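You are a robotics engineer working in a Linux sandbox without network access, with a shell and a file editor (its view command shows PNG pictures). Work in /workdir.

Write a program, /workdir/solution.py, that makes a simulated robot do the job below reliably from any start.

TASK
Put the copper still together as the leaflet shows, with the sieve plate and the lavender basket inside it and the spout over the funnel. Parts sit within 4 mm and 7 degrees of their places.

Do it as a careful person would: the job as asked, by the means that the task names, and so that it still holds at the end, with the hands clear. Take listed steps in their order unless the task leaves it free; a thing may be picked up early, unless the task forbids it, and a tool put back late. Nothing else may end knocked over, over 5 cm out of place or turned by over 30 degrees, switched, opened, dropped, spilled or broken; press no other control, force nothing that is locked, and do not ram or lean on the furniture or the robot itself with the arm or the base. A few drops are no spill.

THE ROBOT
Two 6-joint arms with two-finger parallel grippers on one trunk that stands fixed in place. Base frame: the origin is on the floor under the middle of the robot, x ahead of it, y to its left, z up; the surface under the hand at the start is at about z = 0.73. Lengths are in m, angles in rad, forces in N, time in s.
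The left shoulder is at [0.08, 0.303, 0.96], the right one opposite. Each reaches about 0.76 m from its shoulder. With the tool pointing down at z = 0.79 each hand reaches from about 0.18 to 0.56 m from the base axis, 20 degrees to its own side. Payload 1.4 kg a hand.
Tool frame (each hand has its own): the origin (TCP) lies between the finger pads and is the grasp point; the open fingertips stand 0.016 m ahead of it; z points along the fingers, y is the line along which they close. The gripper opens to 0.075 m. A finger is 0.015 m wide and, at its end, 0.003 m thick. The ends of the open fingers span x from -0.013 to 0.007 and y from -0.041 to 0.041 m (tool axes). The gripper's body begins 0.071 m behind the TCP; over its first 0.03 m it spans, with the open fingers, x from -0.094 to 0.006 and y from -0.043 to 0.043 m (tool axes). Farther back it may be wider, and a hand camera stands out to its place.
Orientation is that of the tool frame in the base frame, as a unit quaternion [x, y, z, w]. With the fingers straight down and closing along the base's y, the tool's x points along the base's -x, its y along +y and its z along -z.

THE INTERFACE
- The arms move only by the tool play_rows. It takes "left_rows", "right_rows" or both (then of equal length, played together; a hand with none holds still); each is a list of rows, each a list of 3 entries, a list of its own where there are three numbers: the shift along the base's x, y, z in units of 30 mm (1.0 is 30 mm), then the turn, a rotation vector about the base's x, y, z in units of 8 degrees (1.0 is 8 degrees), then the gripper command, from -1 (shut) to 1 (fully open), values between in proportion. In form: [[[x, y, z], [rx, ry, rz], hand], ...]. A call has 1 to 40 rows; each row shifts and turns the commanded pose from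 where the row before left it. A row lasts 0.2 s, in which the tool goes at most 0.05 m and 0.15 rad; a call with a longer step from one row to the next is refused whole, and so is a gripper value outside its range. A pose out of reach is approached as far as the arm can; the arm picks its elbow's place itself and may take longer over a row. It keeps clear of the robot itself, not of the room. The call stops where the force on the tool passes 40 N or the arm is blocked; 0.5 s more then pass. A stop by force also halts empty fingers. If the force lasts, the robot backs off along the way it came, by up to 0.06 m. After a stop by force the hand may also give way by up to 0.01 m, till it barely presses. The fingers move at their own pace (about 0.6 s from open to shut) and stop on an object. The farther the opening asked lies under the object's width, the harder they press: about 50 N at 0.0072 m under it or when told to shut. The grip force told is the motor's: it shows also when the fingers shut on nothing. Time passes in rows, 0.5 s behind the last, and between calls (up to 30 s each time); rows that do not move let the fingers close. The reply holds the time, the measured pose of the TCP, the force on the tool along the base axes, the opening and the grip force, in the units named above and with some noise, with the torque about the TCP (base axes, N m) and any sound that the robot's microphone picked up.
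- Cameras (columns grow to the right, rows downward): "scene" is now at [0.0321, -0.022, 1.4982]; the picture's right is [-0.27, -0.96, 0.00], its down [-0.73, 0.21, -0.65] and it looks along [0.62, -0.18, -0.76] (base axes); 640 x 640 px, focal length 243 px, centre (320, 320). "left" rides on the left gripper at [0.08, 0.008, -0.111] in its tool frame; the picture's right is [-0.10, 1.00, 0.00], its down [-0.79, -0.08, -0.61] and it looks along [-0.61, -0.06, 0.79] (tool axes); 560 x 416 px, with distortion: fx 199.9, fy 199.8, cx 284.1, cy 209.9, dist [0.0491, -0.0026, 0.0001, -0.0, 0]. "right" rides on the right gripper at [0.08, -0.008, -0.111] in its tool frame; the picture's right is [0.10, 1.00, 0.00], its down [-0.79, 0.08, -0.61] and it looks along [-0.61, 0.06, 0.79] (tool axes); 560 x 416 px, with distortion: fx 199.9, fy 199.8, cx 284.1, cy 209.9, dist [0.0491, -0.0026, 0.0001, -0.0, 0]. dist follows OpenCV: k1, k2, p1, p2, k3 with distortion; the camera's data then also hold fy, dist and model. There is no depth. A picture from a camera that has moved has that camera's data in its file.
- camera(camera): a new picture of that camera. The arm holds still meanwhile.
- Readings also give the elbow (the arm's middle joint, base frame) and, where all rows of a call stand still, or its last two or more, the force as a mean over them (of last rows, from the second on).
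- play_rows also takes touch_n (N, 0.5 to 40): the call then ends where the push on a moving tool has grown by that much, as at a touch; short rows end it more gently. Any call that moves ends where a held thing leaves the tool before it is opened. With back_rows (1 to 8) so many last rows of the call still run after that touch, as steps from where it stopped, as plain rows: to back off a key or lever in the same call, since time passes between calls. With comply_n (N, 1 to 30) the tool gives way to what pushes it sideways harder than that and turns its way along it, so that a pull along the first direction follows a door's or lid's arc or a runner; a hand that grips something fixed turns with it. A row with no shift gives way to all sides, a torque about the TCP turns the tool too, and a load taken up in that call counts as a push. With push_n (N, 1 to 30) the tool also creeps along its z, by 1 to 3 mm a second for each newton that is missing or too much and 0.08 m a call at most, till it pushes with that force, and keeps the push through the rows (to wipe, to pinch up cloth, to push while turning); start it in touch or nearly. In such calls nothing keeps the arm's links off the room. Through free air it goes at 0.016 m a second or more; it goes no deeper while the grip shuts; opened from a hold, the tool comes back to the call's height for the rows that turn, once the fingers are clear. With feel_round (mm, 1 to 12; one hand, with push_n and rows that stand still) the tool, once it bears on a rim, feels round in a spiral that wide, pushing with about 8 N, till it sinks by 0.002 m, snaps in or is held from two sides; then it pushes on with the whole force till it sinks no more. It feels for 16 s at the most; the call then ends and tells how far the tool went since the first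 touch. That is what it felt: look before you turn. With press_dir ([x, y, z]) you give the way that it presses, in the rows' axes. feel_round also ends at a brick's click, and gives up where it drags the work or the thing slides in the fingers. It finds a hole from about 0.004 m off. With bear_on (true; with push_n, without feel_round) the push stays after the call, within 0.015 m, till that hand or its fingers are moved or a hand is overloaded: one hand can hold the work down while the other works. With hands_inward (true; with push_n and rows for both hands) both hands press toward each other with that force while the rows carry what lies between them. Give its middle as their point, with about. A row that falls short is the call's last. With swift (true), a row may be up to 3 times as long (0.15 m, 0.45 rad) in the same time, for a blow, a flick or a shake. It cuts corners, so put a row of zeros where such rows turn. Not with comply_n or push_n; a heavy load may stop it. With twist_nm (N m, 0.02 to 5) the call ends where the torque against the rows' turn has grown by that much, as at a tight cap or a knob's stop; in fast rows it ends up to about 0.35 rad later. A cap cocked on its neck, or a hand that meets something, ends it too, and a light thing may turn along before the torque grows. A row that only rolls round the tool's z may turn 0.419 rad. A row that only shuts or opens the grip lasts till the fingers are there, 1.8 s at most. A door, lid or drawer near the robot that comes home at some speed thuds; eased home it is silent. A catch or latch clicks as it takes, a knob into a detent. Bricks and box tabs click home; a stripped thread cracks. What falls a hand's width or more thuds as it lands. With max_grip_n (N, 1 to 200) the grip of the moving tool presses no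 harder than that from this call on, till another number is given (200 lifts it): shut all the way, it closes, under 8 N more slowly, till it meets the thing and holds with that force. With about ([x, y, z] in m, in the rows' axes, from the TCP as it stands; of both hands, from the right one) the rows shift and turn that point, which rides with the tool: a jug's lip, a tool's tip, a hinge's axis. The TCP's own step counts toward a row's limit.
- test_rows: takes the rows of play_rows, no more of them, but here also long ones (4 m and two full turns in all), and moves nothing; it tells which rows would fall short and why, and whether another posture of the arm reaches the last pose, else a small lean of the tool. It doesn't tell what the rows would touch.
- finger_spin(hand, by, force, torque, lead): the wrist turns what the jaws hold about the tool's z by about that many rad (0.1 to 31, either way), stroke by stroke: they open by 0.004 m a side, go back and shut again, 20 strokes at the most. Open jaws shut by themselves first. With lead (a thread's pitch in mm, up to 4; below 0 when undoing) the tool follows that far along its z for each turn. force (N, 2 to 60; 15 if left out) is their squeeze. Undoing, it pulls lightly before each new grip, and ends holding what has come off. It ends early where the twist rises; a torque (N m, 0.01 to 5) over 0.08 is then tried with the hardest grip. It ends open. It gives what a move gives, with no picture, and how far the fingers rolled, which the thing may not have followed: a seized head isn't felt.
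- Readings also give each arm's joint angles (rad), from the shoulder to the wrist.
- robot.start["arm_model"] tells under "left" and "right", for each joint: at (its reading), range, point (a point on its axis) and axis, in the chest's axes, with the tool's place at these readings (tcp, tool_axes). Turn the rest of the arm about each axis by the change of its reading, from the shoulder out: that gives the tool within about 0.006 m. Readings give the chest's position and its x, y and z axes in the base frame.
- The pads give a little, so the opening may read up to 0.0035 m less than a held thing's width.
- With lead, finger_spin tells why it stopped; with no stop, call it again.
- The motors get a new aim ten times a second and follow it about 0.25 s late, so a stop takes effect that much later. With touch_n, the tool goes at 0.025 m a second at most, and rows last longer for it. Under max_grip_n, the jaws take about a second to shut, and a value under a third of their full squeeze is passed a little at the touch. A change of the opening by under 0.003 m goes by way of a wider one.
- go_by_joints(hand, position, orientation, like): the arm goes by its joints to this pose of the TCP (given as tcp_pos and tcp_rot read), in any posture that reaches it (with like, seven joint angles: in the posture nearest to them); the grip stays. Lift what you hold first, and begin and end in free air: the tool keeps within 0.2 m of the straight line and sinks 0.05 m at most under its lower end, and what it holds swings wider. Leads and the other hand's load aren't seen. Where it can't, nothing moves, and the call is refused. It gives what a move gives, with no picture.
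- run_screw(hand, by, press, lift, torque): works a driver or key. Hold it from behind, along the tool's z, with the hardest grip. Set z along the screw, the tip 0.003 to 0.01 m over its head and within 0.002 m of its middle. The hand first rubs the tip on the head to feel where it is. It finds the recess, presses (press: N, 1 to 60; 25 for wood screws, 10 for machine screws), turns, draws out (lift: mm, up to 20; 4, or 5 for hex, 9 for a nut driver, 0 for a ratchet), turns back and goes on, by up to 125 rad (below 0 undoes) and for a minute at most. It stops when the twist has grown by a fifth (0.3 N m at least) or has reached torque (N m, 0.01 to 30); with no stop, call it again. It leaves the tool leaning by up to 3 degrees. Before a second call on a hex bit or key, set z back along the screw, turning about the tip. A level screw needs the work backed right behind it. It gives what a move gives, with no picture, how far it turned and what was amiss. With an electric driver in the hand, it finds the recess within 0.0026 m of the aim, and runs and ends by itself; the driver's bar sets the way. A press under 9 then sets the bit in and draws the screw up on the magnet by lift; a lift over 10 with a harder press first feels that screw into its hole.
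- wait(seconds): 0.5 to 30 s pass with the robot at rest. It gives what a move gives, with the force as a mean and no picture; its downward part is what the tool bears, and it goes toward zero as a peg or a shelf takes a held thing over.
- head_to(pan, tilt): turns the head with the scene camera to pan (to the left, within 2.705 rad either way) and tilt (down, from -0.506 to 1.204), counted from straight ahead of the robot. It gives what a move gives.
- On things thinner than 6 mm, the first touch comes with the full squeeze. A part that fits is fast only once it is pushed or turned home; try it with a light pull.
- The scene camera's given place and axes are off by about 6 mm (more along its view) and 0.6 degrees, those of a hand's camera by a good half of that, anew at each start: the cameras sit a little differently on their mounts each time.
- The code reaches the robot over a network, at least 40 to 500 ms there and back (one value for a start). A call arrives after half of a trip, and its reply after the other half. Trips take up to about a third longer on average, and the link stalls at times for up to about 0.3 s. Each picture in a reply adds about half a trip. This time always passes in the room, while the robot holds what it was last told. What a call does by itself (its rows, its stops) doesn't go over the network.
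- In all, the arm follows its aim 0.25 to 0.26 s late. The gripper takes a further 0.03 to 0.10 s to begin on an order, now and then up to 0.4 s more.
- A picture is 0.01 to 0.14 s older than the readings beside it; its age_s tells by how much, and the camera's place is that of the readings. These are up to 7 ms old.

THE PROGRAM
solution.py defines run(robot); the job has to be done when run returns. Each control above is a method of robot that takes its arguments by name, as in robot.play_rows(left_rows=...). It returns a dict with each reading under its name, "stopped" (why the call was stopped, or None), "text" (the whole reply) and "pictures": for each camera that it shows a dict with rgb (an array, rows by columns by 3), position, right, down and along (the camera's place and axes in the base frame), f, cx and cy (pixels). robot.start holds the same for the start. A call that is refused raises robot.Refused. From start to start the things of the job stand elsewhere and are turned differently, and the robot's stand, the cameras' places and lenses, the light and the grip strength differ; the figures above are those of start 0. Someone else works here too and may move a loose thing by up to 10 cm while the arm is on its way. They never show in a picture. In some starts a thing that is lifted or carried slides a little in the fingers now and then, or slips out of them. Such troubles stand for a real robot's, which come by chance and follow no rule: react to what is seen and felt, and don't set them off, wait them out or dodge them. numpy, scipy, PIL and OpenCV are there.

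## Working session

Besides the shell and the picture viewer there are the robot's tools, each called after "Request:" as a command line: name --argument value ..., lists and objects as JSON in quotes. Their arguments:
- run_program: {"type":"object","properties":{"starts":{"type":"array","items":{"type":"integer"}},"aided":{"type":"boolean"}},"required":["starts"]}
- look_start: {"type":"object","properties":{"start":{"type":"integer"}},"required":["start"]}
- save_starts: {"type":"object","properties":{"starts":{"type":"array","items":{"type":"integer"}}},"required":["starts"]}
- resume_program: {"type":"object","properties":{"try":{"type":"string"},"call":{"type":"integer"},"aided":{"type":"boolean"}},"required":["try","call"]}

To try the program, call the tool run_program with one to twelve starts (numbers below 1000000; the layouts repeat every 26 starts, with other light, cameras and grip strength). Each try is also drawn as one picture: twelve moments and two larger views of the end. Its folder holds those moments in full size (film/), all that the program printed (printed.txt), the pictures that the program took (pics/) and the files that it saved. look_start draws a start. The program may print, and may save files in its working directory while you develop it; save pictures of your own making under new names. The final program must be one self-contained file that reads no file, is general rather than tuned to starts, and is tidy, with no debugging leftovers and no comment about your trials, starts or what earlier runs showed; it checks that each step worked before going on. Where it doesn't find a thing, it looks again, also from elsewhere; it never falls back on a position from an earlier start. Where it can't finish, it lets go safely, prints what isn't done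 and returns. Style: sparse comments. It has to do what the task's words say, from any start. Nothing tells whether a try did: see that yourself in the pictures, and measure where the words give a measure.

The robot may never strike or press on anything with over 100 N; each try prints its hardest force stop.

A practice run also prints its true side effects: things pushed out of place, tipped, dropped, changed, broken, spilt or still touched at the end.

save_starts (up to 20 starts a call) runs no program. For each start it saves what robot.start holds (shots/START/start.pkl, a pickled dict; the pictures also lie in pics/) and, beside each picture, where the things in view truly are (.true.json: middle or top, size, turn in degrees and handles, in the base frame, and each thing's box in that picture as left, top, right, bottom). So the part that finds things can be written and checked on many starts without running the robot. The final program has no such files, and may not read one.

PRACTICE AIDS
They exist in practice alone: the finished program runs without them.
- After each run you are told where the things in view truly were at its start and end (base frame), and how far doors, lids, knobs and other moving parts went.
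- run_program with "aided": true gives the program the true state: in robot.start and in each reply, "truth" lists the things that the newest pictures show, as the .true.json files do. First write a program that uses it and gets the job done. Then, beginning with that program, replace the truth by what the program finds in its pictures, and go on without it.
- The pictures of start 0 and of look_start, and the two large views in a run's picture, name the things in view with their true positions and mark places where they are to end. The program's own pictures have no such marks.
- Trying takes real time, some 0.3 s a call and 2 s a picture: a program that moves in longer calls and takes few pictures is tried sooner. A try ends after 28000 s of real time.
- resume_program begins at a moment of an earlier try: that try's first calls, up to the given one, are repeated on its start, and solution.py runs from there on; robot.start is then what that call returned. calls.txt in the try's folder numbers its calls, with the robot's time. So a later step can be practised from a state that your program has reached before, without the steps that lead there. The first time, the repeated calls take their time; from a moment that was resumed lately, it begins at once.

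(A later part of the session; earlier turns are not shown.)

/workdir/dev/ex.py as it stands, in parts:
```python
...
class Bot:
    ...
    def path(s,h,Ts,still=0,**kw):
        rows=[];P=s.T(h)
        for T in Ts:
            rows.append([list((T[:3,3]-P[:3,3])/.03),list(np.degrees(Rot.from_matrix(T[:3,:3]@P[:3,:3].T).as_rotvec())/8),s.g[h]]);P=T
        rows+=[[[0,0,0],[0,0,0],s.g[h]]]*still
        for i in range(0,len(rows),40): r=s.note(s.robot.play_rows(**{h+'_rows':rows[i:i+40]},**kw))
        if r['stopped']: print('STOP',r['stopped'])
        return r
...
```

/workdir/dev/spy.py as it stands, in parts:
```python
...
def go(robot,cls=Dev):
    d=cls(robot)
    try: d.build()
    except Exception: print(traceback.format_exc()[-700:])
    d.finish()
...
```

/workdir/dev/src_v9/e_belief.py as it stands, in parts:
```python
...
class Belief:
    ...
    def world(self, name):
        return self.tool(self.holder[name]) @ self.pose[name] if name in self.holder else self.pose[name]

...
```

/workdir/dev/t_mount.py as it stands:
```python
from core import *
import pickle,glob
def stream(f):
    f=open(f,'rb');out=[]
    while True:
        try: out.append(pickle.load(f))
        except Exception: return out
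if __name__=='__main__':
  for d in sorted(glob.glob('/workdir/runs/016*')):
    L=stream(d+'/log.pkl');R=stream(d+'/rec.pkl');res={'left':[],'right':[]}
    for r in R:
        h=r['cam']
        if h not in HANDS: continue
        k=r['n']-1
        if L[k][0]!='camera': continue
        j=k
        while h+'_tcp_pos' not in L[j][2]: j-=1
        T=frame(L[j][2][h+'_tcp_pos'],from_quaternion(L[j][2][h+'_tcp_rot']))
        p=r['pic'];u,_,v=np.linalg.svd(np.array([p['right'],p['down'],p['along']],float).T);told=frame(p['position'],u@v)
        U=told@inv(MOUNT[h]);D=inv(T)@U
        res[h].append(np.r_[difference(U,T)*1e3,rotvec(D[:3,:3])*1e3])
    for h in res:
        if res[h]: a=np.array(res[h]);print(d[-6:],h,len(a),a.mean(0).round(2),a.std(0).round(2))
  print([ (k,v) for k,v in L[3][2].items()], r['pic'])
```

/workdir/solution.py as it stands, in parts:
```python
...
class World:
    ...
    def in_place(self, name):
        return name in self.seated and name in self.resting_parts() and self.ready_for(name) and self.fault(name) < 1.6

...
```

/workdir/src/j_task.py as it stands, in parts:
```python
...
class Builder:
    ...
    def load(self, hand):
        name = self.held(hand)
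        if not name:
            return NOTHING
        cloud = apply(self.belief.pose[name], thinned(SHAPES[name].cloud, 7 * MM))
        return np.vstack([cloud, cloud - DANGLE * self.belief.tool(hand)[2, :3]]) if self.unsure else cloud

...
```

View /workdir/pics/b.png

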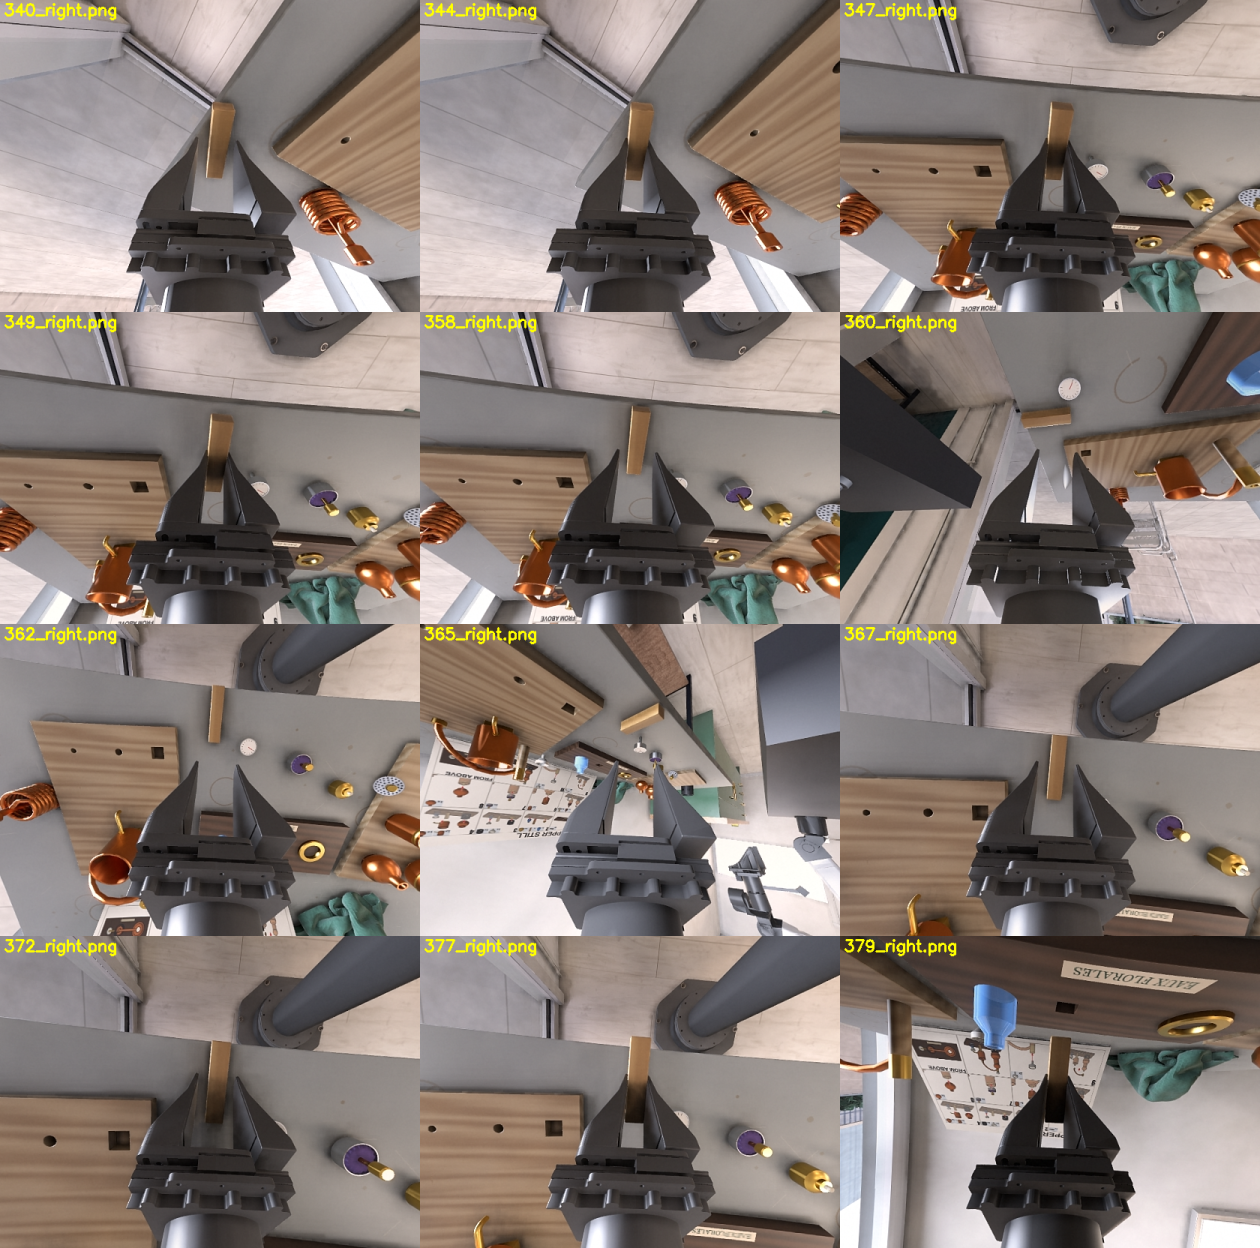

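```bash
cd /workdir; cat > dev/stub_p.py <<'E'
import sys,os; os.environ['OMP_NUM_THREADS']=os.environ['OPENBLAS_NUM_THREADS']='1'; sys.path.insert(0,'/workdir/dev')
from spy import *
class Short(Dev):
    def advance(s):
        if s.world.in_place('pillar') or s.spy.n>330: s.tries['stop']=99;return
        super().advance()
def run(robot): go(robot,Short)
E
cp dev/stub_p.py solution.py; cat src/d_view.py src/e_belief.py
```

```text
# ---------------------------------------------------------------- pictures

GLARE = 0.4  # pixels by which the bright side of an edge spreads over the dark one

# Mean, spread and correlations of each material's log colour (R/G, G/B, G) relative to the table's.
MATERIALS = {
    COPPER: (0.54, 0.57, -0.73, 0.14, 0.18, 0.40, 0.85, -0.72, -0.59),
    BRASS: (0.21, 0.56, -0.34, 0.08, 0.22, 0.44, 0.83, -0.68, -0.49),
    BLUE: (-0.28, -0.33, -0.13, 0.08, 0.08, 0.22, 0.76, -0.34, 0),
    PURPLE: (0.19, -0.44, -0.67, 0.05, 0.08, 0.25, 0, 0, 0),
    BLACK: (0.01, -0.04, -1.3, 0.055, 0.07, 0.40, 0.69, 0, 0),
    WHITE: (0.02, 0, 0.24, 0.035, 0.04, 0.30, 0.6, 0, -0.3),
    STEEL: (0, -0.03, -0.08, 0.04, 0.05, 0.32, 0.75, 0, -0.2),
    PINE: (0.16, 0.19, -0.10, 0.046, 0.07, 0.22, 0.88, -0.47, -0.44),
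    WALNUT: (0.13, 0.05, -0.45, 0.06, 0.06, 0.25, 0.86, -0.75, -0.65),
    GREY: (0, 0, 0, 0.038, 0.045, 0.16, 0.85, 0, 0),
    GREEN: (-0.38, 0.1, -0.5, 0.1, 0.06, 0.3, -0.3, 0.3, 0),
}
TINT_LOW, TINT_STEP, TINT_BINS = np.array([-1, -1, -3]), np.array([0.025, 0.025, 0.125]), np.array([88, 100, 36])


def tints(rgb):
    r, g, b = np.moveaxis(np.log(rgb + np.float32(6)), -1, 0)
    return np.stack([r - g, g - b, g], -1)


def likeness_table():
    """For each material and tint: how well the material explains it, next to the one that does so best."""
    grid = (np.indices(TINT_BINS).reshape(3, -1).T + 0.5) * TINT_STEP + TINT_LOW
    density = np.full((len(MATERIALS) + 1, len(grid)), 0.02, np.float32)
    for colour, (*m, ab, al, bl) in MATERIALS.items():
        cov = np.array([[1, ab, al], [ab, 1, bl], [al, bl, 1]]) * np.outer(m[3:], m[3:])
        far = dot((grid - m[:3]) @ np.linalg.inv(cov), grid - m[:3])
        density[colour] = 0.07 * (1 + far / 5) ** -4 / np.sqrt(np.linalg.det(cov))
    density[ANY] = density.max(0)
    return density / (density + 0.1 * density[ANY]) * 1.1


LIKENESS = likeness_table()


class View:
    """One picture with its lens, and the camera pose that is believed for it."""

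    def __init__(self, name, picture):
        self.name, self.rgb = name, np.ascontiguousarray(picture['rgb'][..., :3], np.uint8)
        u, _, v = np.linalg.svd(np.array([picture['right'], picture['down'], picture['along']], float).T)
        self.told = self.pose = frame(picture['position'], u @ v)
        self.f = np.array([picture['f'], picture.get('fy', picture['f'])], float)
        self.c = np.array([picture['cx'], picture['cy']], float)
        self.k = np.array(picture.get('dist', (0, 0)), float)[:2]
        self.size = np.array(self.rgb.shape[1::-1])
        self.q, self.width, self.seen, self.fixed, self.blockers, self.white = {}, {}, {}, [], [], None

    def balance(self):
        """Takes the table's colour from the spots where it should be bare."""
        spots = np.mgrid[0.27:0.8:0.02, -0.5:0.3:0.02, TABLE:1].reshape(3, -1).T
        spots = spots[self.project(spots)[1]]
        spots = spots[~self.hidden(spots + MM * Z)]
        x, y = self.project(spots)[0].astype(int).T
        seen = tints(self.rgb[y, x] if len(spots) > 20 else self.rgb[::9, ::9].reshape(-1, 3))
        self.white = np.array([-0.04, -0.03, 4.9])
        for width in (2.5, 2, 1.5, 1, 1):
            weight = np.exp(-0.5 * norm((seen - self.white) / (0.04, 0.04, 0.25) / width, axis=1) ** 2) + 1e-12
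            self.white = weight @ seen / weight.sum()

    def tint_bins(self, rgb):
        if self.white is None:
            self.balance()
        bins = ((tints(rgb) - self.white - TINT_LOW) / TINT_STEP).astype(int)
        return np.ravel_multi_index(np.moveaxis(bins, -1, 0), TINT_BINS, 'clip').astype(np.int32)

    def project(self, points):
        """Pixels of world points, and whether they lie in the picture."""
        p = (points - self.pose[:3, 3]) @ self.pose[:3, :3]
        x = p[..., :2] / np.maximum(p[..., 2:], 1e-3)
        r2 = np.minimum(dot(x, x), 4)[..., None]
        pixels = x * (1 + r2 * (self.k[0] + r2 * self.k[1])) * self.f + self.c
        return pixels, (p[..., 2] > 0.02) & (pixels > 3).all(-1) & (pixels < self.size - 4).all(-1)

    def slope(self, points):
        """How the pixels of world points move with them, (n, 2, 3)."""
        p = (points - self.pose[:3, 3]) @ self.pose[:3, :3]
        x = p[:, :2] / p[:, 2:]
        r2 = dot(x, x)[:, None, None]
        lens = (1 + r2 * (self.k[0] + r2 * self.k[1])) * np.eye(2) \
            + 2 * (self.k[0] + 2 * r2 * self.k[1]) * x[:, :, None] * x[:, None]
        pinhole = np.concatenate([np.broadcast_to(np.eye(2), lens.shape), -x[:, :, None]], 2) / p[:, 2:, None]
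        return self.f[:, None] * lens @ pinhole @ self.pose[:3, :3].T

    def may_show(self, shape, T):
        towards = apply(T, shape.centre) - self.pose[:3, 3]
        distance = norm(towards)
        if distance < 1.2 * shape.radius:
            return True
        off_axis = np.arccos(towards @ self.pose[:3, 2] / distance)
        return off_axis < 1.05 + np.arcsin(shape.radius / distance) and shape.radius * self.f[0] > 4 * distance

    def hidden(self, points, skip=None):
        hidden = np.zeros(len(points), bool)
        for name, shape, T in self.blockers:
            if name != skip and len(points):
                back = inv(T)
                hidden |= shape.hides(apply(back, self.pose[:3, 3]), apply(back, points))
        return hidden


class Outline:
    """The edges of a shape as a view should show them, and the picture's edges found near them."""

    def __init__(self, view, shape, T, name=None, spacing=2.5, alone=False):
        eye = view.pose[:3, 3]
        self.view, self.range = view, norm(apply(T, shape.centre) - eye)
        step = max(spacing * self.range / view.f[0], shape.radius / 40)
        rows = shape.edges(apply(inv(T), eye), step)
        points = apply(T, rows[:, :3])
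        keep = view.project(points)[1]
        if not alone:
            keep[keep] = ~view.hidden(points[keep] + 0.4 * MM * rows[keep, 9:12] @ T[:3, :3].T, name)
        rows, points = rows[keep], points[keep]
        slope = view.slope(points)
        tangent = (slope @ (rows[:, 3:6] @ T[:3, :3].T)[..., None])[..., 0]
        side = (slope @ (rows[:, 6:9] @ T[:3, :3].T)[..., None])[..., 0]
        normal = unit(tangent[:, ::-1] * (1, -1))
        self.normal = normal * np.where(dot(normal, side) < 0, -1, 1)[:, None]
        self.rows, self.points, self.pixels = rows, points, view.project(points)[0]
        self.weight = np.minimum(norm(tangent, axis=1) * step / spacing, 1)
        pull = np.einsum('ni,nij->nj', self.normal, slope)
        self.jacobian = np.hstack([pull, cross(points, pull)])

    def __len__(self):
        return len(self.points)

    def search(self, reach, count=4):
        """Keeps the strongest edges across each sample within `reach` pixels, with their plausibility."""
        offsets = np.arange(-reach - 0.5, reach + 0.6, 0.5)
        at = (self.pixels[:, None] + self.normal[:, None] * offsets[:, None]).astype(np.float32)
        gx, gy = (cv2.remap(g, at, None, cv2.INTER_CUBIC) for g in gradients(self.view))
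        nx, ny = self.normal.T[:, :, None, None].astype(np.float32)
        across, along = norm(gx * nx + gy * ny, axis=2), norm(gy * nx - gx * ny, axis=2)
        before, middle, after = across[:, :-2], across[:, 1:-1], across[:, 2:]
        strength = np.maximum(middle - 1.5 * along[:, 1:-1], 0) * (middle > before) * (middle >= after)
        best = np.argsort(-strength / (1 + abs(offsets[1:-1]) / reach), axis=1)[:, :count]
        before, middle, after, strength = (np.take_along_axis(a, best, 1) for a in (before, middle, after, strength))
        peak = np.clip((after - before) / (2 * middle - before - after + 1e-6), -2, 2)
        self.found = offsets[1:-1][best] + 0.25 * peak
        at = self.pixels[:, None] + self.normal[:, None] * self.found[..., None]
        near, far = (cv2.remap(self.view.rgb, (at + s * self.normal[:, None]).astype(np.float32), None,
                               cv2.INTER_LINEAR).astype(int) for s in (-1.5, 1.5))
        self.found += GLARE * (far - near).sum(2) / ((far + near).sum(2) + 3)
        self.trust = strength / (strength + 6)
        for rgb, colour in ((near, self.rows[:, 12:13]), (far, self.rows[:, 13:14])):
            self.trust *= 0.12 + 0.88 * LIKENESS[colour.astype(int), self.view.tint_bins(rgb)]
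        return self

    def match(self, moved, blur):
        """For samples moved by so many pixels: how sure each has an edge, and how far on that edge lies."""
        miss = self.found - moved[:, None]
        share = self.trust * np.exp(-0.5 * (miss / np.reshape(blur, (-1, 1))) ** 2)
        total = share.sum(1)
        return self.weight * total / (total + 0.15), (share * miss).sum(1) / (total + 1e-9)

    def support(self, moved=0.0, blur=0.8):
        return self.match(moved + np.zeros(len(self)), blur)[0].sum() / (self.weight.sum() + 1e-9)


@functools.lru_cache(6)
def gradients(view):
    image = view.rgb.astype(np.float32)
    image = cv2.GaussianBlur(image + 0.7 * (image - image.mean(2, keepdims=True)), (0, 0), 0.5)
    return cv2.Scharr(image, -1, 1, 0) / 32, cv2.Scharr(image, -1, 0, 1) / 32


# ---------------------------------------------------------------- estimation

def variances(*sigmas):
    return np.diag(np.concatenate([np.atleast_1d(s) for s in sigmas]) ** 2.0)


def loose(shift, turn):
    return variances([shift * MM] * 3, [turn * DEG] * 3)


def resting(shift, yaw, height=0.1, tilt=0.1):
    return variances(np.array([shift, shift, height]) * MM, np.array([tilt, tilt, yaw]) * DEG)


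def both(R):
    return np.kron(np.eye(2), R[:3, :3])


ZEROS, PLAY, GIVE, STAND, LENS = (slice(k, k + 6) for k in range(0, 30, 6))
BACKLASH, SLACK = 2.1e-3, np.array([1.8, 0.8, 1.2, 1.5, 1.2, 1.2]) * 1e-3
COMPLIANCE, USUAL_STAND = np.array([0.011, 0.009, 0.052, 0.12, 0.08, 0.002]), np.array([MM, 0, -4 * MM, 0, -DEG, 0])


def arm_prior():
    """An arm's errors, which nearly cancel at the fingertips in the middle of its working space."""
    q = inverse('left', frame((0.38, 0.3, 0.9), DOWN))[0]
    points, axes, T = chain('left', q)
    swing, A = cross(axes, T[:3, 3] - points).T, np.eye(30)
    A[STAND][:3, ZEROS], A[STAND][:3, GIVE] = -swing, -swing @ sag('left', q)
    A[STAND][:3, STAND][:, 3:] = skew(T[:3, 3] - points[0])
    return A @ variances(np.array([1, 1.2, 1.5, 3, 2.5, 2.5]) * DEG, SLACK, [0.004, 0.005, 0.015, 0.04, 0.05, 0.006],
                         np.array([4, 3, 3]) * MM, np.array([0.5, 0.5, 0.01]) * DEG,
                         np.array([3, 3, 5]) * MM, [0.3 * DEG] * 3) @ A.T


ARM_PRIOR = arm_prior()
ARM_UPSET = 0.1 * ARM_PRIOR + variances([0] * 6, [1.3 * DEG] * 6, [0] * 18)
HEAD_PRIOR = variances(np.array([6, 6, 12]) * MM, [0.8 * DEG] * 3)


def model_error(shape, T, view):
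    """How wrong a fit may be however many edges it has. Size tells little of distance, and ovals little of pitch."""
    if shape in FINGERS.values():
        return lever(T[:3, 3]) @ loose(0.4, 6) @ lever(T[:3, 3]).T
    centre = apply(T, shape.centre)
    sight = centre - view.pose[:3, 3]
    cov = variances([0.08 * MM + 4e-4 * norm(sight)] * 3, [0.15 * MM / shape.radius] * 3)
    cov[:3, :3] += np.outer(sight, sight) * (0.7 * MM / shape.girth) ** 2
    pitch = cross(unit(sight), T[:3, 2])
    cov[3:, 3:] += np.outer(pitch, pitch) * (2.5 * DEG * (0.021 / shape.radius) ** 2) ** 2
    return lever(centre) @ cov @ lever(centre).T


class Belief:
    """One Kalman filter over the arms' errors (joint zeros, play, sag, camera mount) and the poses of all things."""

    def __init__(self):
        self.error = {'left': np.zeros(30), 'right': np.zeros(30), 'scene': np.zeros(6)}
        self.q = {hand: np.zeros(6) for hand in HANDS}
        self.lag = {hand: 0.0 for hand in HANDS}
        self.pose, self.holder, self.slot, self.start, self.cov = {}, {}, {}, {}, np.zeros((0, 0))
        self.last_seen = {}
        self.forget_certainty()

    def forget_certainty(self):
        """Makes room for going through the same pictures again, without drifting from the nominal robot."""
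        priors = {'left': ARM_PRIOR, 'right': ARM_PRIOR, 'scene': HEAD_PRIOR}
        if self.start:
            self.correct(-sum(self.cov[:, self.slot[name]] @ np.linalg.solve(prior, self.start[name])
                              for name, prior in priors.items()))
        for name, prior in priors.items():
            self.reset(name, prior)
            self.error[name][PLAY] = 0
            self.start[name] = self.error[name].copy()

    def reset(self, name, cov):
        if name not in self.slot:
            self.slot[name] = slice(len(self.cov), len(self.cov) + len(cov))
            self.cov = np.pad(self.cov, (0, len(cov)))
        s = self.slot[name]
        self.cov[s], self.cov[:, s] = 0, 0
        self.cov[s, s] = cov

    def put(self, name, T, cov):
        self.pose[name] = T
        self.holder.pop(name, None)
        self.reset(name, cov)

    def drop(self, name):
        self.last_seen[name] = self.world(name)
        del self.pose[name]
        self.holder.pop(name, None)

    def loosen(self, name, cov):
        self.cov[self.slot[name], self.slot[name]] += cov

    def advance(self, hand, q):
        """Takes a new joint reading. The first joint lags by its backlash; other play is forgotten with distance."""
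        keep = np.exp(-norm(q - self.q[hand]) / 0.3)
        s = np.arange(PLAY.start, PLAY.stop) + self.slot[hand].start
        self.lag[hand] = np.clip(self.lag[hand] + self.q[hand][0] - q[0], -BACKLASH, BACKLASH)
        self.q[hand] = q
        self.error[hand][PLAY] *= keep
        self.cov[s] *= keep
        self.cov[:, s] *= keep
        self.cov[s, s] += (1 - keep ** 2) * SLACK ** 2

    def bend(self, hand, q):
        e = self.error[hand]
        return e[ZEROS] + e[PLAY] + sag(hand, q) @ (COMPLIANCE + e[GIVE]) + self.lag[hand] * np.eye(6)[0]

    def joints(self, hand):
        return self.q[hand] + self.bend(hand, self.q[hand])

    def reading_for(self, hand, joints):
        q = joints
        for _ in range(3):
            q = joints - self.bend(hand, q)
        return q

    def stand(self, hand):
        """Where the arm is really mounted, as a motion of its nominal place."""
        return nudged(frame(root(hand)), USUAL_STAND + self.error[hand][STAND]) @ frame(-root(hand))

    def tool(self, hand):
        return self.stand(hand) @ forward(hand, self.joints(hand))

    def lens(self, name):
        e = self.error[name][-6:]
        return frame(e[:3], rot(e[3:]))

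    def world(self, name):
        return self.tool(self.holder[name]) @ self.pose[name] if name in self.holder else self.pose[name]

    def camera(self, view):
        return (self.tool(view.name) @ MOUNT[view.name] if view.name in HANDS else view.told) @ self.lens(view.name)

    def tool_jacobian(self, hand):
        points, axes, _ = chain(hand, self.joints(hand))
        stand = self.stand(hand)
        points, axes = apply(stand, points), axes @ stand[:3, :3].T
        S = np.vstack([cross(points, axes).T, axes.T])
        A = np.zeros((6, len(self.cov)))
        A[:, self.slot[hand]] = np.hstack([S, S, S @ sag(hand, self.q[hand]), lever(points[0]), np.zeros((6, 6))])
        return A

    def camera_jacobian(self, view):
        A = self.tool_jacobian(view.name) if view.name in HANDS else np.zeros((6, len(self.cov)))
        stop = self.slot[view.name].stop
        A[:, stop - 6:stop] = lever(view.pose[:3, 3]) @ both(view.pose)
        return A

    def jacobian(self, name):
        """How the state twists a thing, or a hand, about the world's origin."""
        if name in HANDS:
            return self.tool_jacobian(name)
        hand = self.holder.get(name)
        A = self.tool_jacobian(hand) if hand else np.zeros((6, len(self.cov)))
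        A[:, self.slot[name]] = lever(self.world(name)[:3, 3]) @ (both(self.tool(hand)) if hand else np.eye(6))
        return A

    def hand_over(self, name, hand):
        """From now on the thing rides with this hand, or rests in the world if there is none."""
        T, A = self.world(name), self.jacobian(name)
        A = lever(-T[:3, 3]) @ (A - self.tool_jacobian(hand) if hand else A)
        self.holder.pop(name, None)
        if hand:
            self.holder[name] = hand
            T, A = inv(self.tool(hand)) @ T, both(self.tool(hand)).T @ A
        F = np.eye(len(self.cov))
        F[self.slot[name]] = A
        self.pose[name], self.cov = T, F @ self.cov @ F.T

    def correct(self, step):
        for name, s in self.slot.items():
            if name in self.error:
                self.error[name] += step[s]
            elif name in self.pose:
                self.pose[name] = nudged(self.pose[name], step[s])

    def measure(self, A, miss, noise):
        gain = np.linalg.solve(A @ self.cov @ A.T + noise, A @ self.cov).T
        self.cov = self.cov - gain @ A @ self.cov
        self.cov = (self.cov + self.cov.T) / 2
        self.correct(gain @ miss)

    def expect(self, name, T, noise, parent=None):
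        """A thing should be at this pose, which is as uncertain as its parent's."""
        now, A = self.world(name), self.jacobian(name) - (self.jacobian(parent) if parent else 0)
        self.measure(lever(-now[:3, 3]) @ A, difference(T, now), noise)

    def centre_in_grip(self, name, point):
        """This point of a held thing lies midway between the pads."""
        T, A = self.pose[name], np.zeros((1, len(self.cov)))
        A[0, self.slot[name]] = np.r_[Y, cross(T[:3, :3] @ point, Y)]
        self.loosen(name, np.outer(A[0, self.slot[name]], A[0, self.slot[name]]) * (2 * MM) ** 2)
        self.measure(A, -apply(T, point)[1:2], variances(0.25 * MM))

    def observe(self, view, layout):
        """Fits all things to the edges of a picture. `layout` lists name, shape and pose of what may be in it."""
        identity, total, seen = np.eye(len(self.cov)), np.zeros(len(self.cov)), {}
        for lap in range(4):
            view.pose, view.blockers = self.camera(view), layout(view)
            camera, groups = self.camera_jacobian(view), []
            for name, shape, T in view.blockers:
                owner = name.split(':')[0]
                if name.endswith(':') or not view.may_show(shape, T):
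                    continue
                outline = Outline(view, shape, T, name)
                if len(outline) >= 8:
                    A = self.jacobian(owner) - camera
                    doubt = np.sqrt(dot(outline.jacobian @ (A @ self.cov @ A.T), outline.jacobian))
                    doubt = np.minimum(doubt, (20, 2, 1, 1)[lap])
                    outline.search(min(int(3 + 2.5 * doubt.max()), 50), 4 if lap else 6)
                    groups.append((name, outline, A, doubt, model_error(shape, T, view)))
            if not groups:
                return {}
            step = np.zeros(len(self.cov))
            around = [g for g in groups if g[0] in self.pose and g[0] not in self.holder] or groups
            if lap == 0 and np.median(np.concatenate([g[3] for g in around])) > 2.5:
                step, ease = self.best_guess(around), (0.3, 0.2, 0.15, 0.1)
            else:
                ease = (1, 0.7, 0.5, 0.35, 0.2, 0.1, 0, 0, 0)
            for share in ease:
                H, b = np.zeros_like(identity), np.zeros(len(identity))
                for name, outline, A, doubt, floor in groups:
                    J, blur = outline.jacobian, np.hypot(0.6, share * doubt)
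                    moved = J @ (A @ step)
                    sure, miss = outline.match(moved, blur)
                    weighted = J.T * sure / blur ** 2
                    damp = np.linalg.inv(np.eye(6) + weighted @ J @ floor)
                    H += A.T @ (damp @ weighted @ J) @ A
                    b += A.T @ (damp @ weighted @ (miss + moved + J @ (A @ total)))
                posterior = np.linalg.solve(identity + self.cov @ H, self.cov)
                step = posterior @ b - total
            self.correct(step)
            total += step
            moves = {g[0]: g[1].jacobian @ (g[2] @ step) for g in groups}
            seen = {g[0]: (g[1].support(moves[g[0]]), g[1].weight.sum()) for g in groups}
            if max(np.percentile(abs(m), 80) for m in moves.values()) < 1.2 and ease[-1] == 0:
                break
        self.cov = (posterior + posterior.T) / 2
        view.pose, view.blockers = self.camera(view), layout(view)
        return seen

    def best_guess(self, groups):
        """Searches the poses of the chief thing before the camera for the one at which all edges fit best."""
        chief = max(groups, key=lambda g: np.minimum(g[3], 8) @ g[1].weight)[2]
        spread_ = chief @ self.cov @ chief.T + 1e-12 * np.eye(6)
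        gain = self.cov @ chief.T @ np.linalg.inv(spread_)
        every = max(sum(len(g[1]) for g in groups) // 400, 1)
        J = np.vstack([g[1].jacobian @ (g[2] @ gain) for g in groups])[::every]
        found = np.vstack([g[1].found for g in groups])[::every]
        trust = np.vstack([g[1].trust * g[1].weight[:, None] for g in groups])[::every]
        rng, factor, offsets = np.random.default_rng(0), np.linalg.cholesky(spread_), np.arange(-60, 61)
        _, scales, axes = np.linalg.svd(J @ factor, full_matrices=False)
        factor, guesses = factor @ axes.T, 1.3 * rng.normal(size=(8000, 6))
        for blur, keep in ((6, 200), (4.5, 100), (3, 50), (2, 30), (1.5, 20), (1.2, 1)):
            table = (trust[..., None] * np.exp(-0.5 * ((found[..., None] - offsets) / blur) ** 2)).max(1)
            moved = np.clip(np.rint(guesses @ (J @ factor).T).astype(int) + 60, 0, 120)
            score = table[np.arange(len(J)), moved].sum(1) - 0.5 * dot(guesses, guesses)
            best, jitter = guesses[np.argsort(-score)[:keep]], blur / np.hypot(3 * scales / np.sqrt(len(J)), 2 * blur)
            guesses = np.vstack([best, np.repeat(best, 20, 0) + jitter * rng.normal(size=(20 * keep, 6))])
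        return gain @ factor @ best[0]
```

Request:
run_program --starts '[78]' --aided true

```text
start 78: the program ran to its end; ended at 250 s after 110 calls; force stops 0; side effects: none; picture: runs/032_start78/film.png
truly, at the start (base frame, m): still base middle [0.547, -0.224, 0.741], turned -89.0 degrees; spirit burner middle [0.412, -0.117, 0.746], turned -32.0 degrees; stove ring middle [0.446, 0.219, 0.754], turned -94.0 degrees; copper boiler middle [0.575, 0.1, 0.773], turned -95.0 degrees; sieve plate middle [0.398, -0.047, 0.751], turned 150.0 degrees; copper column middle [0.469, 0.005, 0.764], turned -95.0 degrees; lavender basket middle [0.371, -0.203, 0.749], turned -60.0 degrees; onion helmet middle [0.566, -0.004, 0.766], turned -95.0 degrees; square pillar middle [0.37, -0.443, 0.773], turned -87.0 degrees; blue receiving flask middle [0.343, -0.655, 0.754], turned -134.0 degrees; porcelain funnel middle [0.654, -0.378, 0.745], turned 126.0 degrees; cooling bucket middle [0.518, -0.496, 0.781], turned -166.0 degrees; cooling coil middle [0.465, -0.638, 0.769], turned 104.0 degrees; swan neck middle [0.591, -0.499, 0.782], turned -87.0 degrees; thermometer middle [0.348, -0.301, 0.745], turned -158.0 degrees; boiler board middle [0.479, 0.056, 0.736], turned -95.0 degrees
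truly, at the end (base frame, m): still base middle [0.547, -0.224, 0.741], turned -89.0 degrees; spirit burner middle [0.412, -0.117, 0.746], turned -32.0 degrees; stove ring middle [0.446, 0.219, 0.754], turned -94.0 degrees; copper boiler middle [0.575, 0.1, 0.773], turned -95.0 degrees; sieve plate middle [0.398, -0.047, 0.751], turned 150.0 degrees; copper column middle [0.469, 0.005, 0.764], turned -95.0 degrees; lavender basket middle [0.371, -0.203, 0.749], turned -60.0 degrees; onion helmet middle [0.566, -0.004, 0.766], turned -95.0 degrees; square pillar middle [0.547, -0.258, 0.773], turned -90.0 degrees; blue receiving flask middle [0.548, -0.32, 0.764], turned -89.0 degrees; porcelain funnel middle [0.654, -0.378, 0.745], turned 126.0 degrees; cooling bucket middle [0.518, -0.496, 0.781], turned -166.0 degrees; cooling coil middle [0.465, -0.638, 0.769], turned 104.0 degrees; swan neck middle [0.591, -0.499, 0.782], turned -87.0 degrees; thermometer middle [0.348, -0.301, 0.745], turned -158.0 degrees; cooler board middle [0.479, -0.506, 0.766], turned -87.0 degrees
Not done, these are not in place: burner, funnel, stove, bucket, boiler, coil, sieve, column, basket, helmet, swan, thermometer
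calls 110 real 241 cpu 103 mem 384
```

```bash
cd /workdir; cp dev/final_v2.py solution.py; grep pillar runs/032_start78/notes.txt; cat dev/z.py; ls runs/032_start78/*.jpg | grep pillar
```

```text
 70 pillar   plan right c5.7 lean 20 20 True
 72 pillar   inspect   F3 -1 -1 w37 | pill 0.60/60 base 0.77/67 | abs t0 b-t 2.2 1.6 0.4 t0.0
 72 pillar   fault 72.77
 74 pillar   hover     e-0.1 -1.7 70.5 r0.9 F0 -1 0 w36 | pill 0.74/89 base 0.78/225 | abs t0 b-t 1.9 1.3 -0.0 t0.0
 79 pillar   at grasp  e-1.1 0.1 5.4 r0.9 F-0 0 0 w36 | pill 0.74/121 base 0.73/202 | abs t0 b-t 1.6 1.2 -0.2 t0.0
 81 pillar   shut 17.2 of 18.0 e0.9 0.7 0.7 r0.6
 83 pillar   slide? 0.63 -> 0.59 [ 6.1  0.9 -6.   0.9 -7.3 -0.1] F-1 0 -0 w17
 83 pillar   lifted    F-1 0 -0 w17 | pill 0.63/100 base 0.76/221 | abs t1 b-t 2.4 0.4 -0.6 t0.7
 85 pillar   over      e1.5 -2.6 39.1 r1.1 F-1 -0 0 w17 | pill 0.67/100 base 0.77/345 | true 1 -37 71 t0 b-t -0.0 -0.6 0.1 t0.8
 87 pillar   near      e-0.0 -1.5 32.9 r3.8 F-2 -0 1 w17 | pill 0.66/100 base 0.78/332 | true 2 -34 65 t5 b-t -0.3 -0.5 -0.1 t3.8
 91 pillar   near      e-3.5 -2.8 22.0 r4.1 F0 0 0 w17 | pill 0.66/100 base 0.78/323 | true -1 -35 54 t5 b-t -0.7 -0.7 -0.1 t4.1
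 93 pillar   aligned   e-0.9 -0.2 14.8 r0.2 F1 1 0 w17
102 pillar   pressed gap 0.3 of 12.0 12.3/-0.0 12.1/2.2 11.8/4.9 >10.8/1.2 >10.6/1.3 >7.4/0.3 |0.6/0.1 0.4/1.0 0.3/1.6 F-0 1 1 w17
103 pillar   down      e0.2 -0.2 0.1 r1.3 F-0 1 1 w17 | pill 0.63/71 base 0.76/309 | true 1 -34 32 t2 b-t 0.2 -0.6 0.2 t1.3
107 pillar   left      F-1 1 -0 w39 | pill 0.72/89 base 0.76/346 | true 0 -34 32 t0 b-t 1.0 -0.8 0.1 t0.3
109 pillar   inspect   F-2 -0 -1 w39 | pill 0.63/60 base 0.76/267 | true 0 -34 32 t0 b-t 0.6 -0.6 0.7 t0.8
109 pillar   fault 0.49
"""zoomed raw+overlay crops of recorded views: z.py run name n1 n2 ..."""
from spy import *
from t_mount import stream
from show import *
import sys,glob,json
def views(run,ns=None):
    d='/workdir/runs/'+run;L=[l[0] for l in stream(d+'/log.pkl')];P=sorted((f for f in glob.glob(d+'/pics/*.png') if '/000_' not in f),key=lambda f:int(f.split('/')[-1].split('_')[0]))
    for r in stream(d+'/rec.pkl'):
        if ns is not None and r['n'] not in ns: continue
        f=P[L[:r['n']].count('camera')-1];pic=dict(r['pic']);pic['rgb']=cv2.imread(f)[...,::-1]
        v=View(r['cam'],pic);v.pose,v.width,v.q,v.white=r['pose'],r['width'],r['q'],r['white']
        v.fixed=[(f"{h}:{s}" if h==v.name else ':',sh,r['tools'][h]@frame(Y*s*v.width[h]/2)) for h in HANDS for s,sh in FINGERS.items()]+[(':',PALM,r['tools'][h]) for h in HANDS]
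        v.blockers=[(n,SHAPES[n],T) for n,T in r['things'].items()]+v.fixed
        yield r,v
if __name__=='__main__':
    ims=[];name=sys.argv[2];rad=float(sys.argv[3])*MM
    for r,v in views(sys.argv[1],[int(a) for a in sys.argv[4:]]):
        c=apply(r['things'][name],SHAPES[name].centre*(1,1,.6));p=v.project(c)[0];k=rad*v.f[0]/((c-v.pose[:3,3])@v.pose[:3,2])
        for dots in (0,1):
            im=draw(v,300/(2*k),(p[0]-k,p[1]-k,p[0]+k+1,p[1]+k+1),dots=dots)[:300,:300][::-1,::-1].copy();cv2.putText(im,'%d %s'%(r['n'],r['tag']),(3,15),0,.5,(0,255,255),1);ims.append(im)
    sheet('/workdir/pics/a.png',ims,4)
runs/032_start78/v072_pillar_inspect.jpg
runs/032_start78/v074_pillar_hover.jpg
runs/032_start78/v079_pillar_at.jpg
runs/032_start78/v083_pillar_lifted.jpg
runs/032_start78/v085_pillar_over.jpg
runs/032_start78/v087_pillar_near.jpg
runs/032_start78/v091_pillar_near.jpg
runs/032_start78/v103_pillar_down.jpg
runs/032_start78/v107_pillar_left.jpg
runs/032_start78/v109_pillar_inspect.jpg
```

```bash
cd /workdir; cat runs/031_start78/pics/106_right.json; echo; cat src/f_rig.py; sed -n 70,135p runs/031_start78/calls.txt | awk '{printf "%s:%s%s ", $1,$2,substr($4,1,1)}'; cat dev/core.py; python - <<'E'
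import pickle,sys
sys.path.insert(0,'/workdir/dev')
s=pickle.load(open('/workdir/runs/032_start78/start.pkl','rb'));print({k:(v if k not in('pictures','truth','arm_model','text') else '..') for k,v in s.items()})
E
```

```text
{"position": [0.4365, -0.2687, 0.9009], "right": [-0.0601, 0.9981, 0.0058], "down": [0.5695, 0.0296, 0.8215], "along": [0.8198, 0.0526, -0.5703], "f": 199.9, "cx": 284.1, "cy": 209.9, "fy": 199.8, "dist": [0.0491, -0.0026, 0.0001, -0.0, 0], "model": "radial", "age_s": 0.045}


# ---------------------------------------------------------------- the robot

def from_quaternion(q):
    return rot(2 * np.arctan2(norm(q[:3]), q[3]) * unit(np.array(q[:3], float)))


class Rig:
    """The robot's controls. All moves are relative to the last reading, which also updates the belief."""

    def __init__(self, robot, belief):
        self.robot, self.belief, self.reading = robot, belief, {}
        self.opening, self.offsets = {hand: OPEN for hand in HANDS}, {hand: [] for hand in HANDS}
        self.take(robot.start)

    def take(self, reply):
        self.reading.update(reply)
        for hand in HANDS:
            offset = np.median(self.offsets[hand] or [np.zeros(6)], axis=0)
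            self.belief.advance(hand, inverse(hand, nudged(self.read_pose(hand), offset))[0])
        return reply.get('stopped')

    def read_pose(self, hand):
        return frame(self.reading[hand + '_tcp_pos'], from_quaternion(self.reading[hand + '_tcp_rot']))

    def width(self, hand):
        return self.reading[hand + '_grip_width']

    def push(self, hand):
        return self.reading.get(hand + '_mean force', self.reading[hand + '_contact_force'])[2]

    def pose(self, hand):
        return forward(hand, self.belief.q[hand])

    def play(self, hand, poses, still=2, **options):
        """Leads the hand through poses, one a row. Returns why it was stopped, if it was."""
        poses = [self.pose(hand), *poses]
        steps = [difference(b, a) for a, b in zip(poses, poses[1:])] + [np.zeros(6)] * still
        grip = float(np.clip(2 * self.opening[hand] / OPEN - 1, -1, 1))
        rows = [[(s[:3] / 0.03).tolist(), (s[3:] / (8 * DEG)).tolist(), grip] for s in steps]
        for first in range(0, len(rows), 40):
            try:
                stopped = self.take(self.robot.play_rows(**{hand + '_rows': rows[first:first + 40]}, **options))
            except self.robot.Refused as refusal:
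                stopped = f'refused ({refusal})'
            if stopped:
                return stopped
        return None

    def follow(self, hand, route, pace=0.035):
        """Moves along straight lines in joint space through these readings, easing in and out."""
        route = np.array([self.belief.q[hand], *route])
        leg, t = spread(abs(np.diff(route, axis=0)).max(1) + 1e-9, 0.004)
        poses = forward(hand, np.vstack([route[:1], route[leg] + np.diff(route, axis=0)[leg] * t[:, None], route[-1:]]))
        turn = norm(np.diff(poses[:, :3, :3], axis=0), axis=(1, 2)) / np.sqrt(2)
        shift = norm(np.diff(poses[:, :3, 3], axis=0), axis=1)
        run = np.r_[0, np.cumsum(np.maximum(shift, turn / 3.3) / pace)]
        speeds = np.minimum(np.arange(int(run[-1]) + 4) + 1, 3)
        marks = np.cumsum(np.minimum(speeds, speeds[::-1]))
        return self.play(hand, poses[np.searchsorted(run, marks / marks[-1] * run[-1]).clip(0, len(run) - 1)])

    def set_opening(self, hand, width, **options):
        self.opening[hand] = width
        return self.play(hand, [], **options)

    def turn_head(self, pan, tilt):
        self.take(self.robot.head_to(pan=pan, tilt=tilt))

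    def photo(self, camera):
        """A hand camera's place is the finer reading of its tool, and shows the offset of the other one."""
        view = View(camera, self.robot.camera(camera=camera)['pictures'][camera])
        if camera in HANDS:
            tool = view.told @ inv(MOUNT[camera])
            self.offsets[camera].append(difference(tool, self.read_pose(camera)))
            self.belief.advance(camera, inverse(camera, tool)[0])
        view.q, view.width = dict(self.belief.q), {hand: self.width(hand) for hand in HANDS}
        return view
70:164.5c 71:170.4p 72:170.7c 73:173.4p 74:173.8c 75:176.7p 76:178.5p 77:180.2p 78:182.0p 79:182.4c 80:184.6p 81:187.4p 82:189.5p 83:189.9c 84:195.5p 85:195.9c 86:198.2p 87:198.7c 88:200.8p 89:202.6p 90:204.4p 91:204.8c 92:207.0p 93:208.7p 94:210.5p 95:212.3p 96:213.9p 97:215.5p 98:217.2p 99:218.7p 100:220.7p 101:222.4p 102:224.2p 103:224.6c 104:226.7p 105:228.9p 106:231.8p 107:232.3c 108:238.2p 109:238.7c 110:244.9p 111:245.4c 112:251.6p 113:252.0c 114:258.6p 115:259.1c 116:261.8p 117:263.6p 118:265.4p 119:267.1p 120:268.9p 121:269.4c 122:271.5p 123:274.3p 124:276.5p 125:276.9c 126:280.0p 127:280.4c 128:282.5p 129:283.0c 130:285.1p 131:286.8p 132:288.6p 133:289.0c 134:291.1p 135:292.9p for _f in ['a_geom','b_arm','c_shapes','d_view','e_belief','f_rig','g_find','h_world','i_plan','j_task']: exec(compile(open(f'/workdir/src/{_f}.py').read(),_f+'.py','exec'))
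np.set_printoptions(precision=4,suppress=True,linewidth=170)
{'stopped': None, 'text': '..', 't': 0.0, 'left_tcp_pos': [0.316, 0.3486, 0.9455], 'left_tcp_rot': [-0.001, 1.0, 0.005, -0.003], 'left_contact_force': [-0.3, 0.5, 0.3], 'left_moment': [0.0, 0.02, 0.0], 'left_grip_width': 0.075, 'left_grip_force': 0.1, 'left_joint angles': [-0.154, 0.134, 0.0, 1.82, 1.19, 1.583, -0.152], 'left_elbow': [0.115, 0.3079, 1.222], 'right_tcp_pos': [0.2724, -0.2851, 1.0196], 'right_tcp_rot': [0.0, 1.0, 0.002, -0.001], 'right_contact_force': [-0.5, 0.5, 0.2], 'right_moment': [0.01, -0.02, 0.03], 'right_grip_width': 0.075, 'right_grip_force': 0.0, 'right_joint angles': [0.056, -0.047, 0.0, 1.714, 1.477, 1.567, 0.056], 'right_elbow': [0.0669, -0.3002, 1.2241], 'chest position': [-0.0, 0.0001, 0.96], 'chest axes': [[1.0, 0.0, 0.0], [0.0, 1.0, 0.0], [0.0, 0.0, 1.0]], 'head pan, tilt': [-0.271, 0.946], 'truth': '..', 'pictures': '..', 'arm_model': '..'}
```

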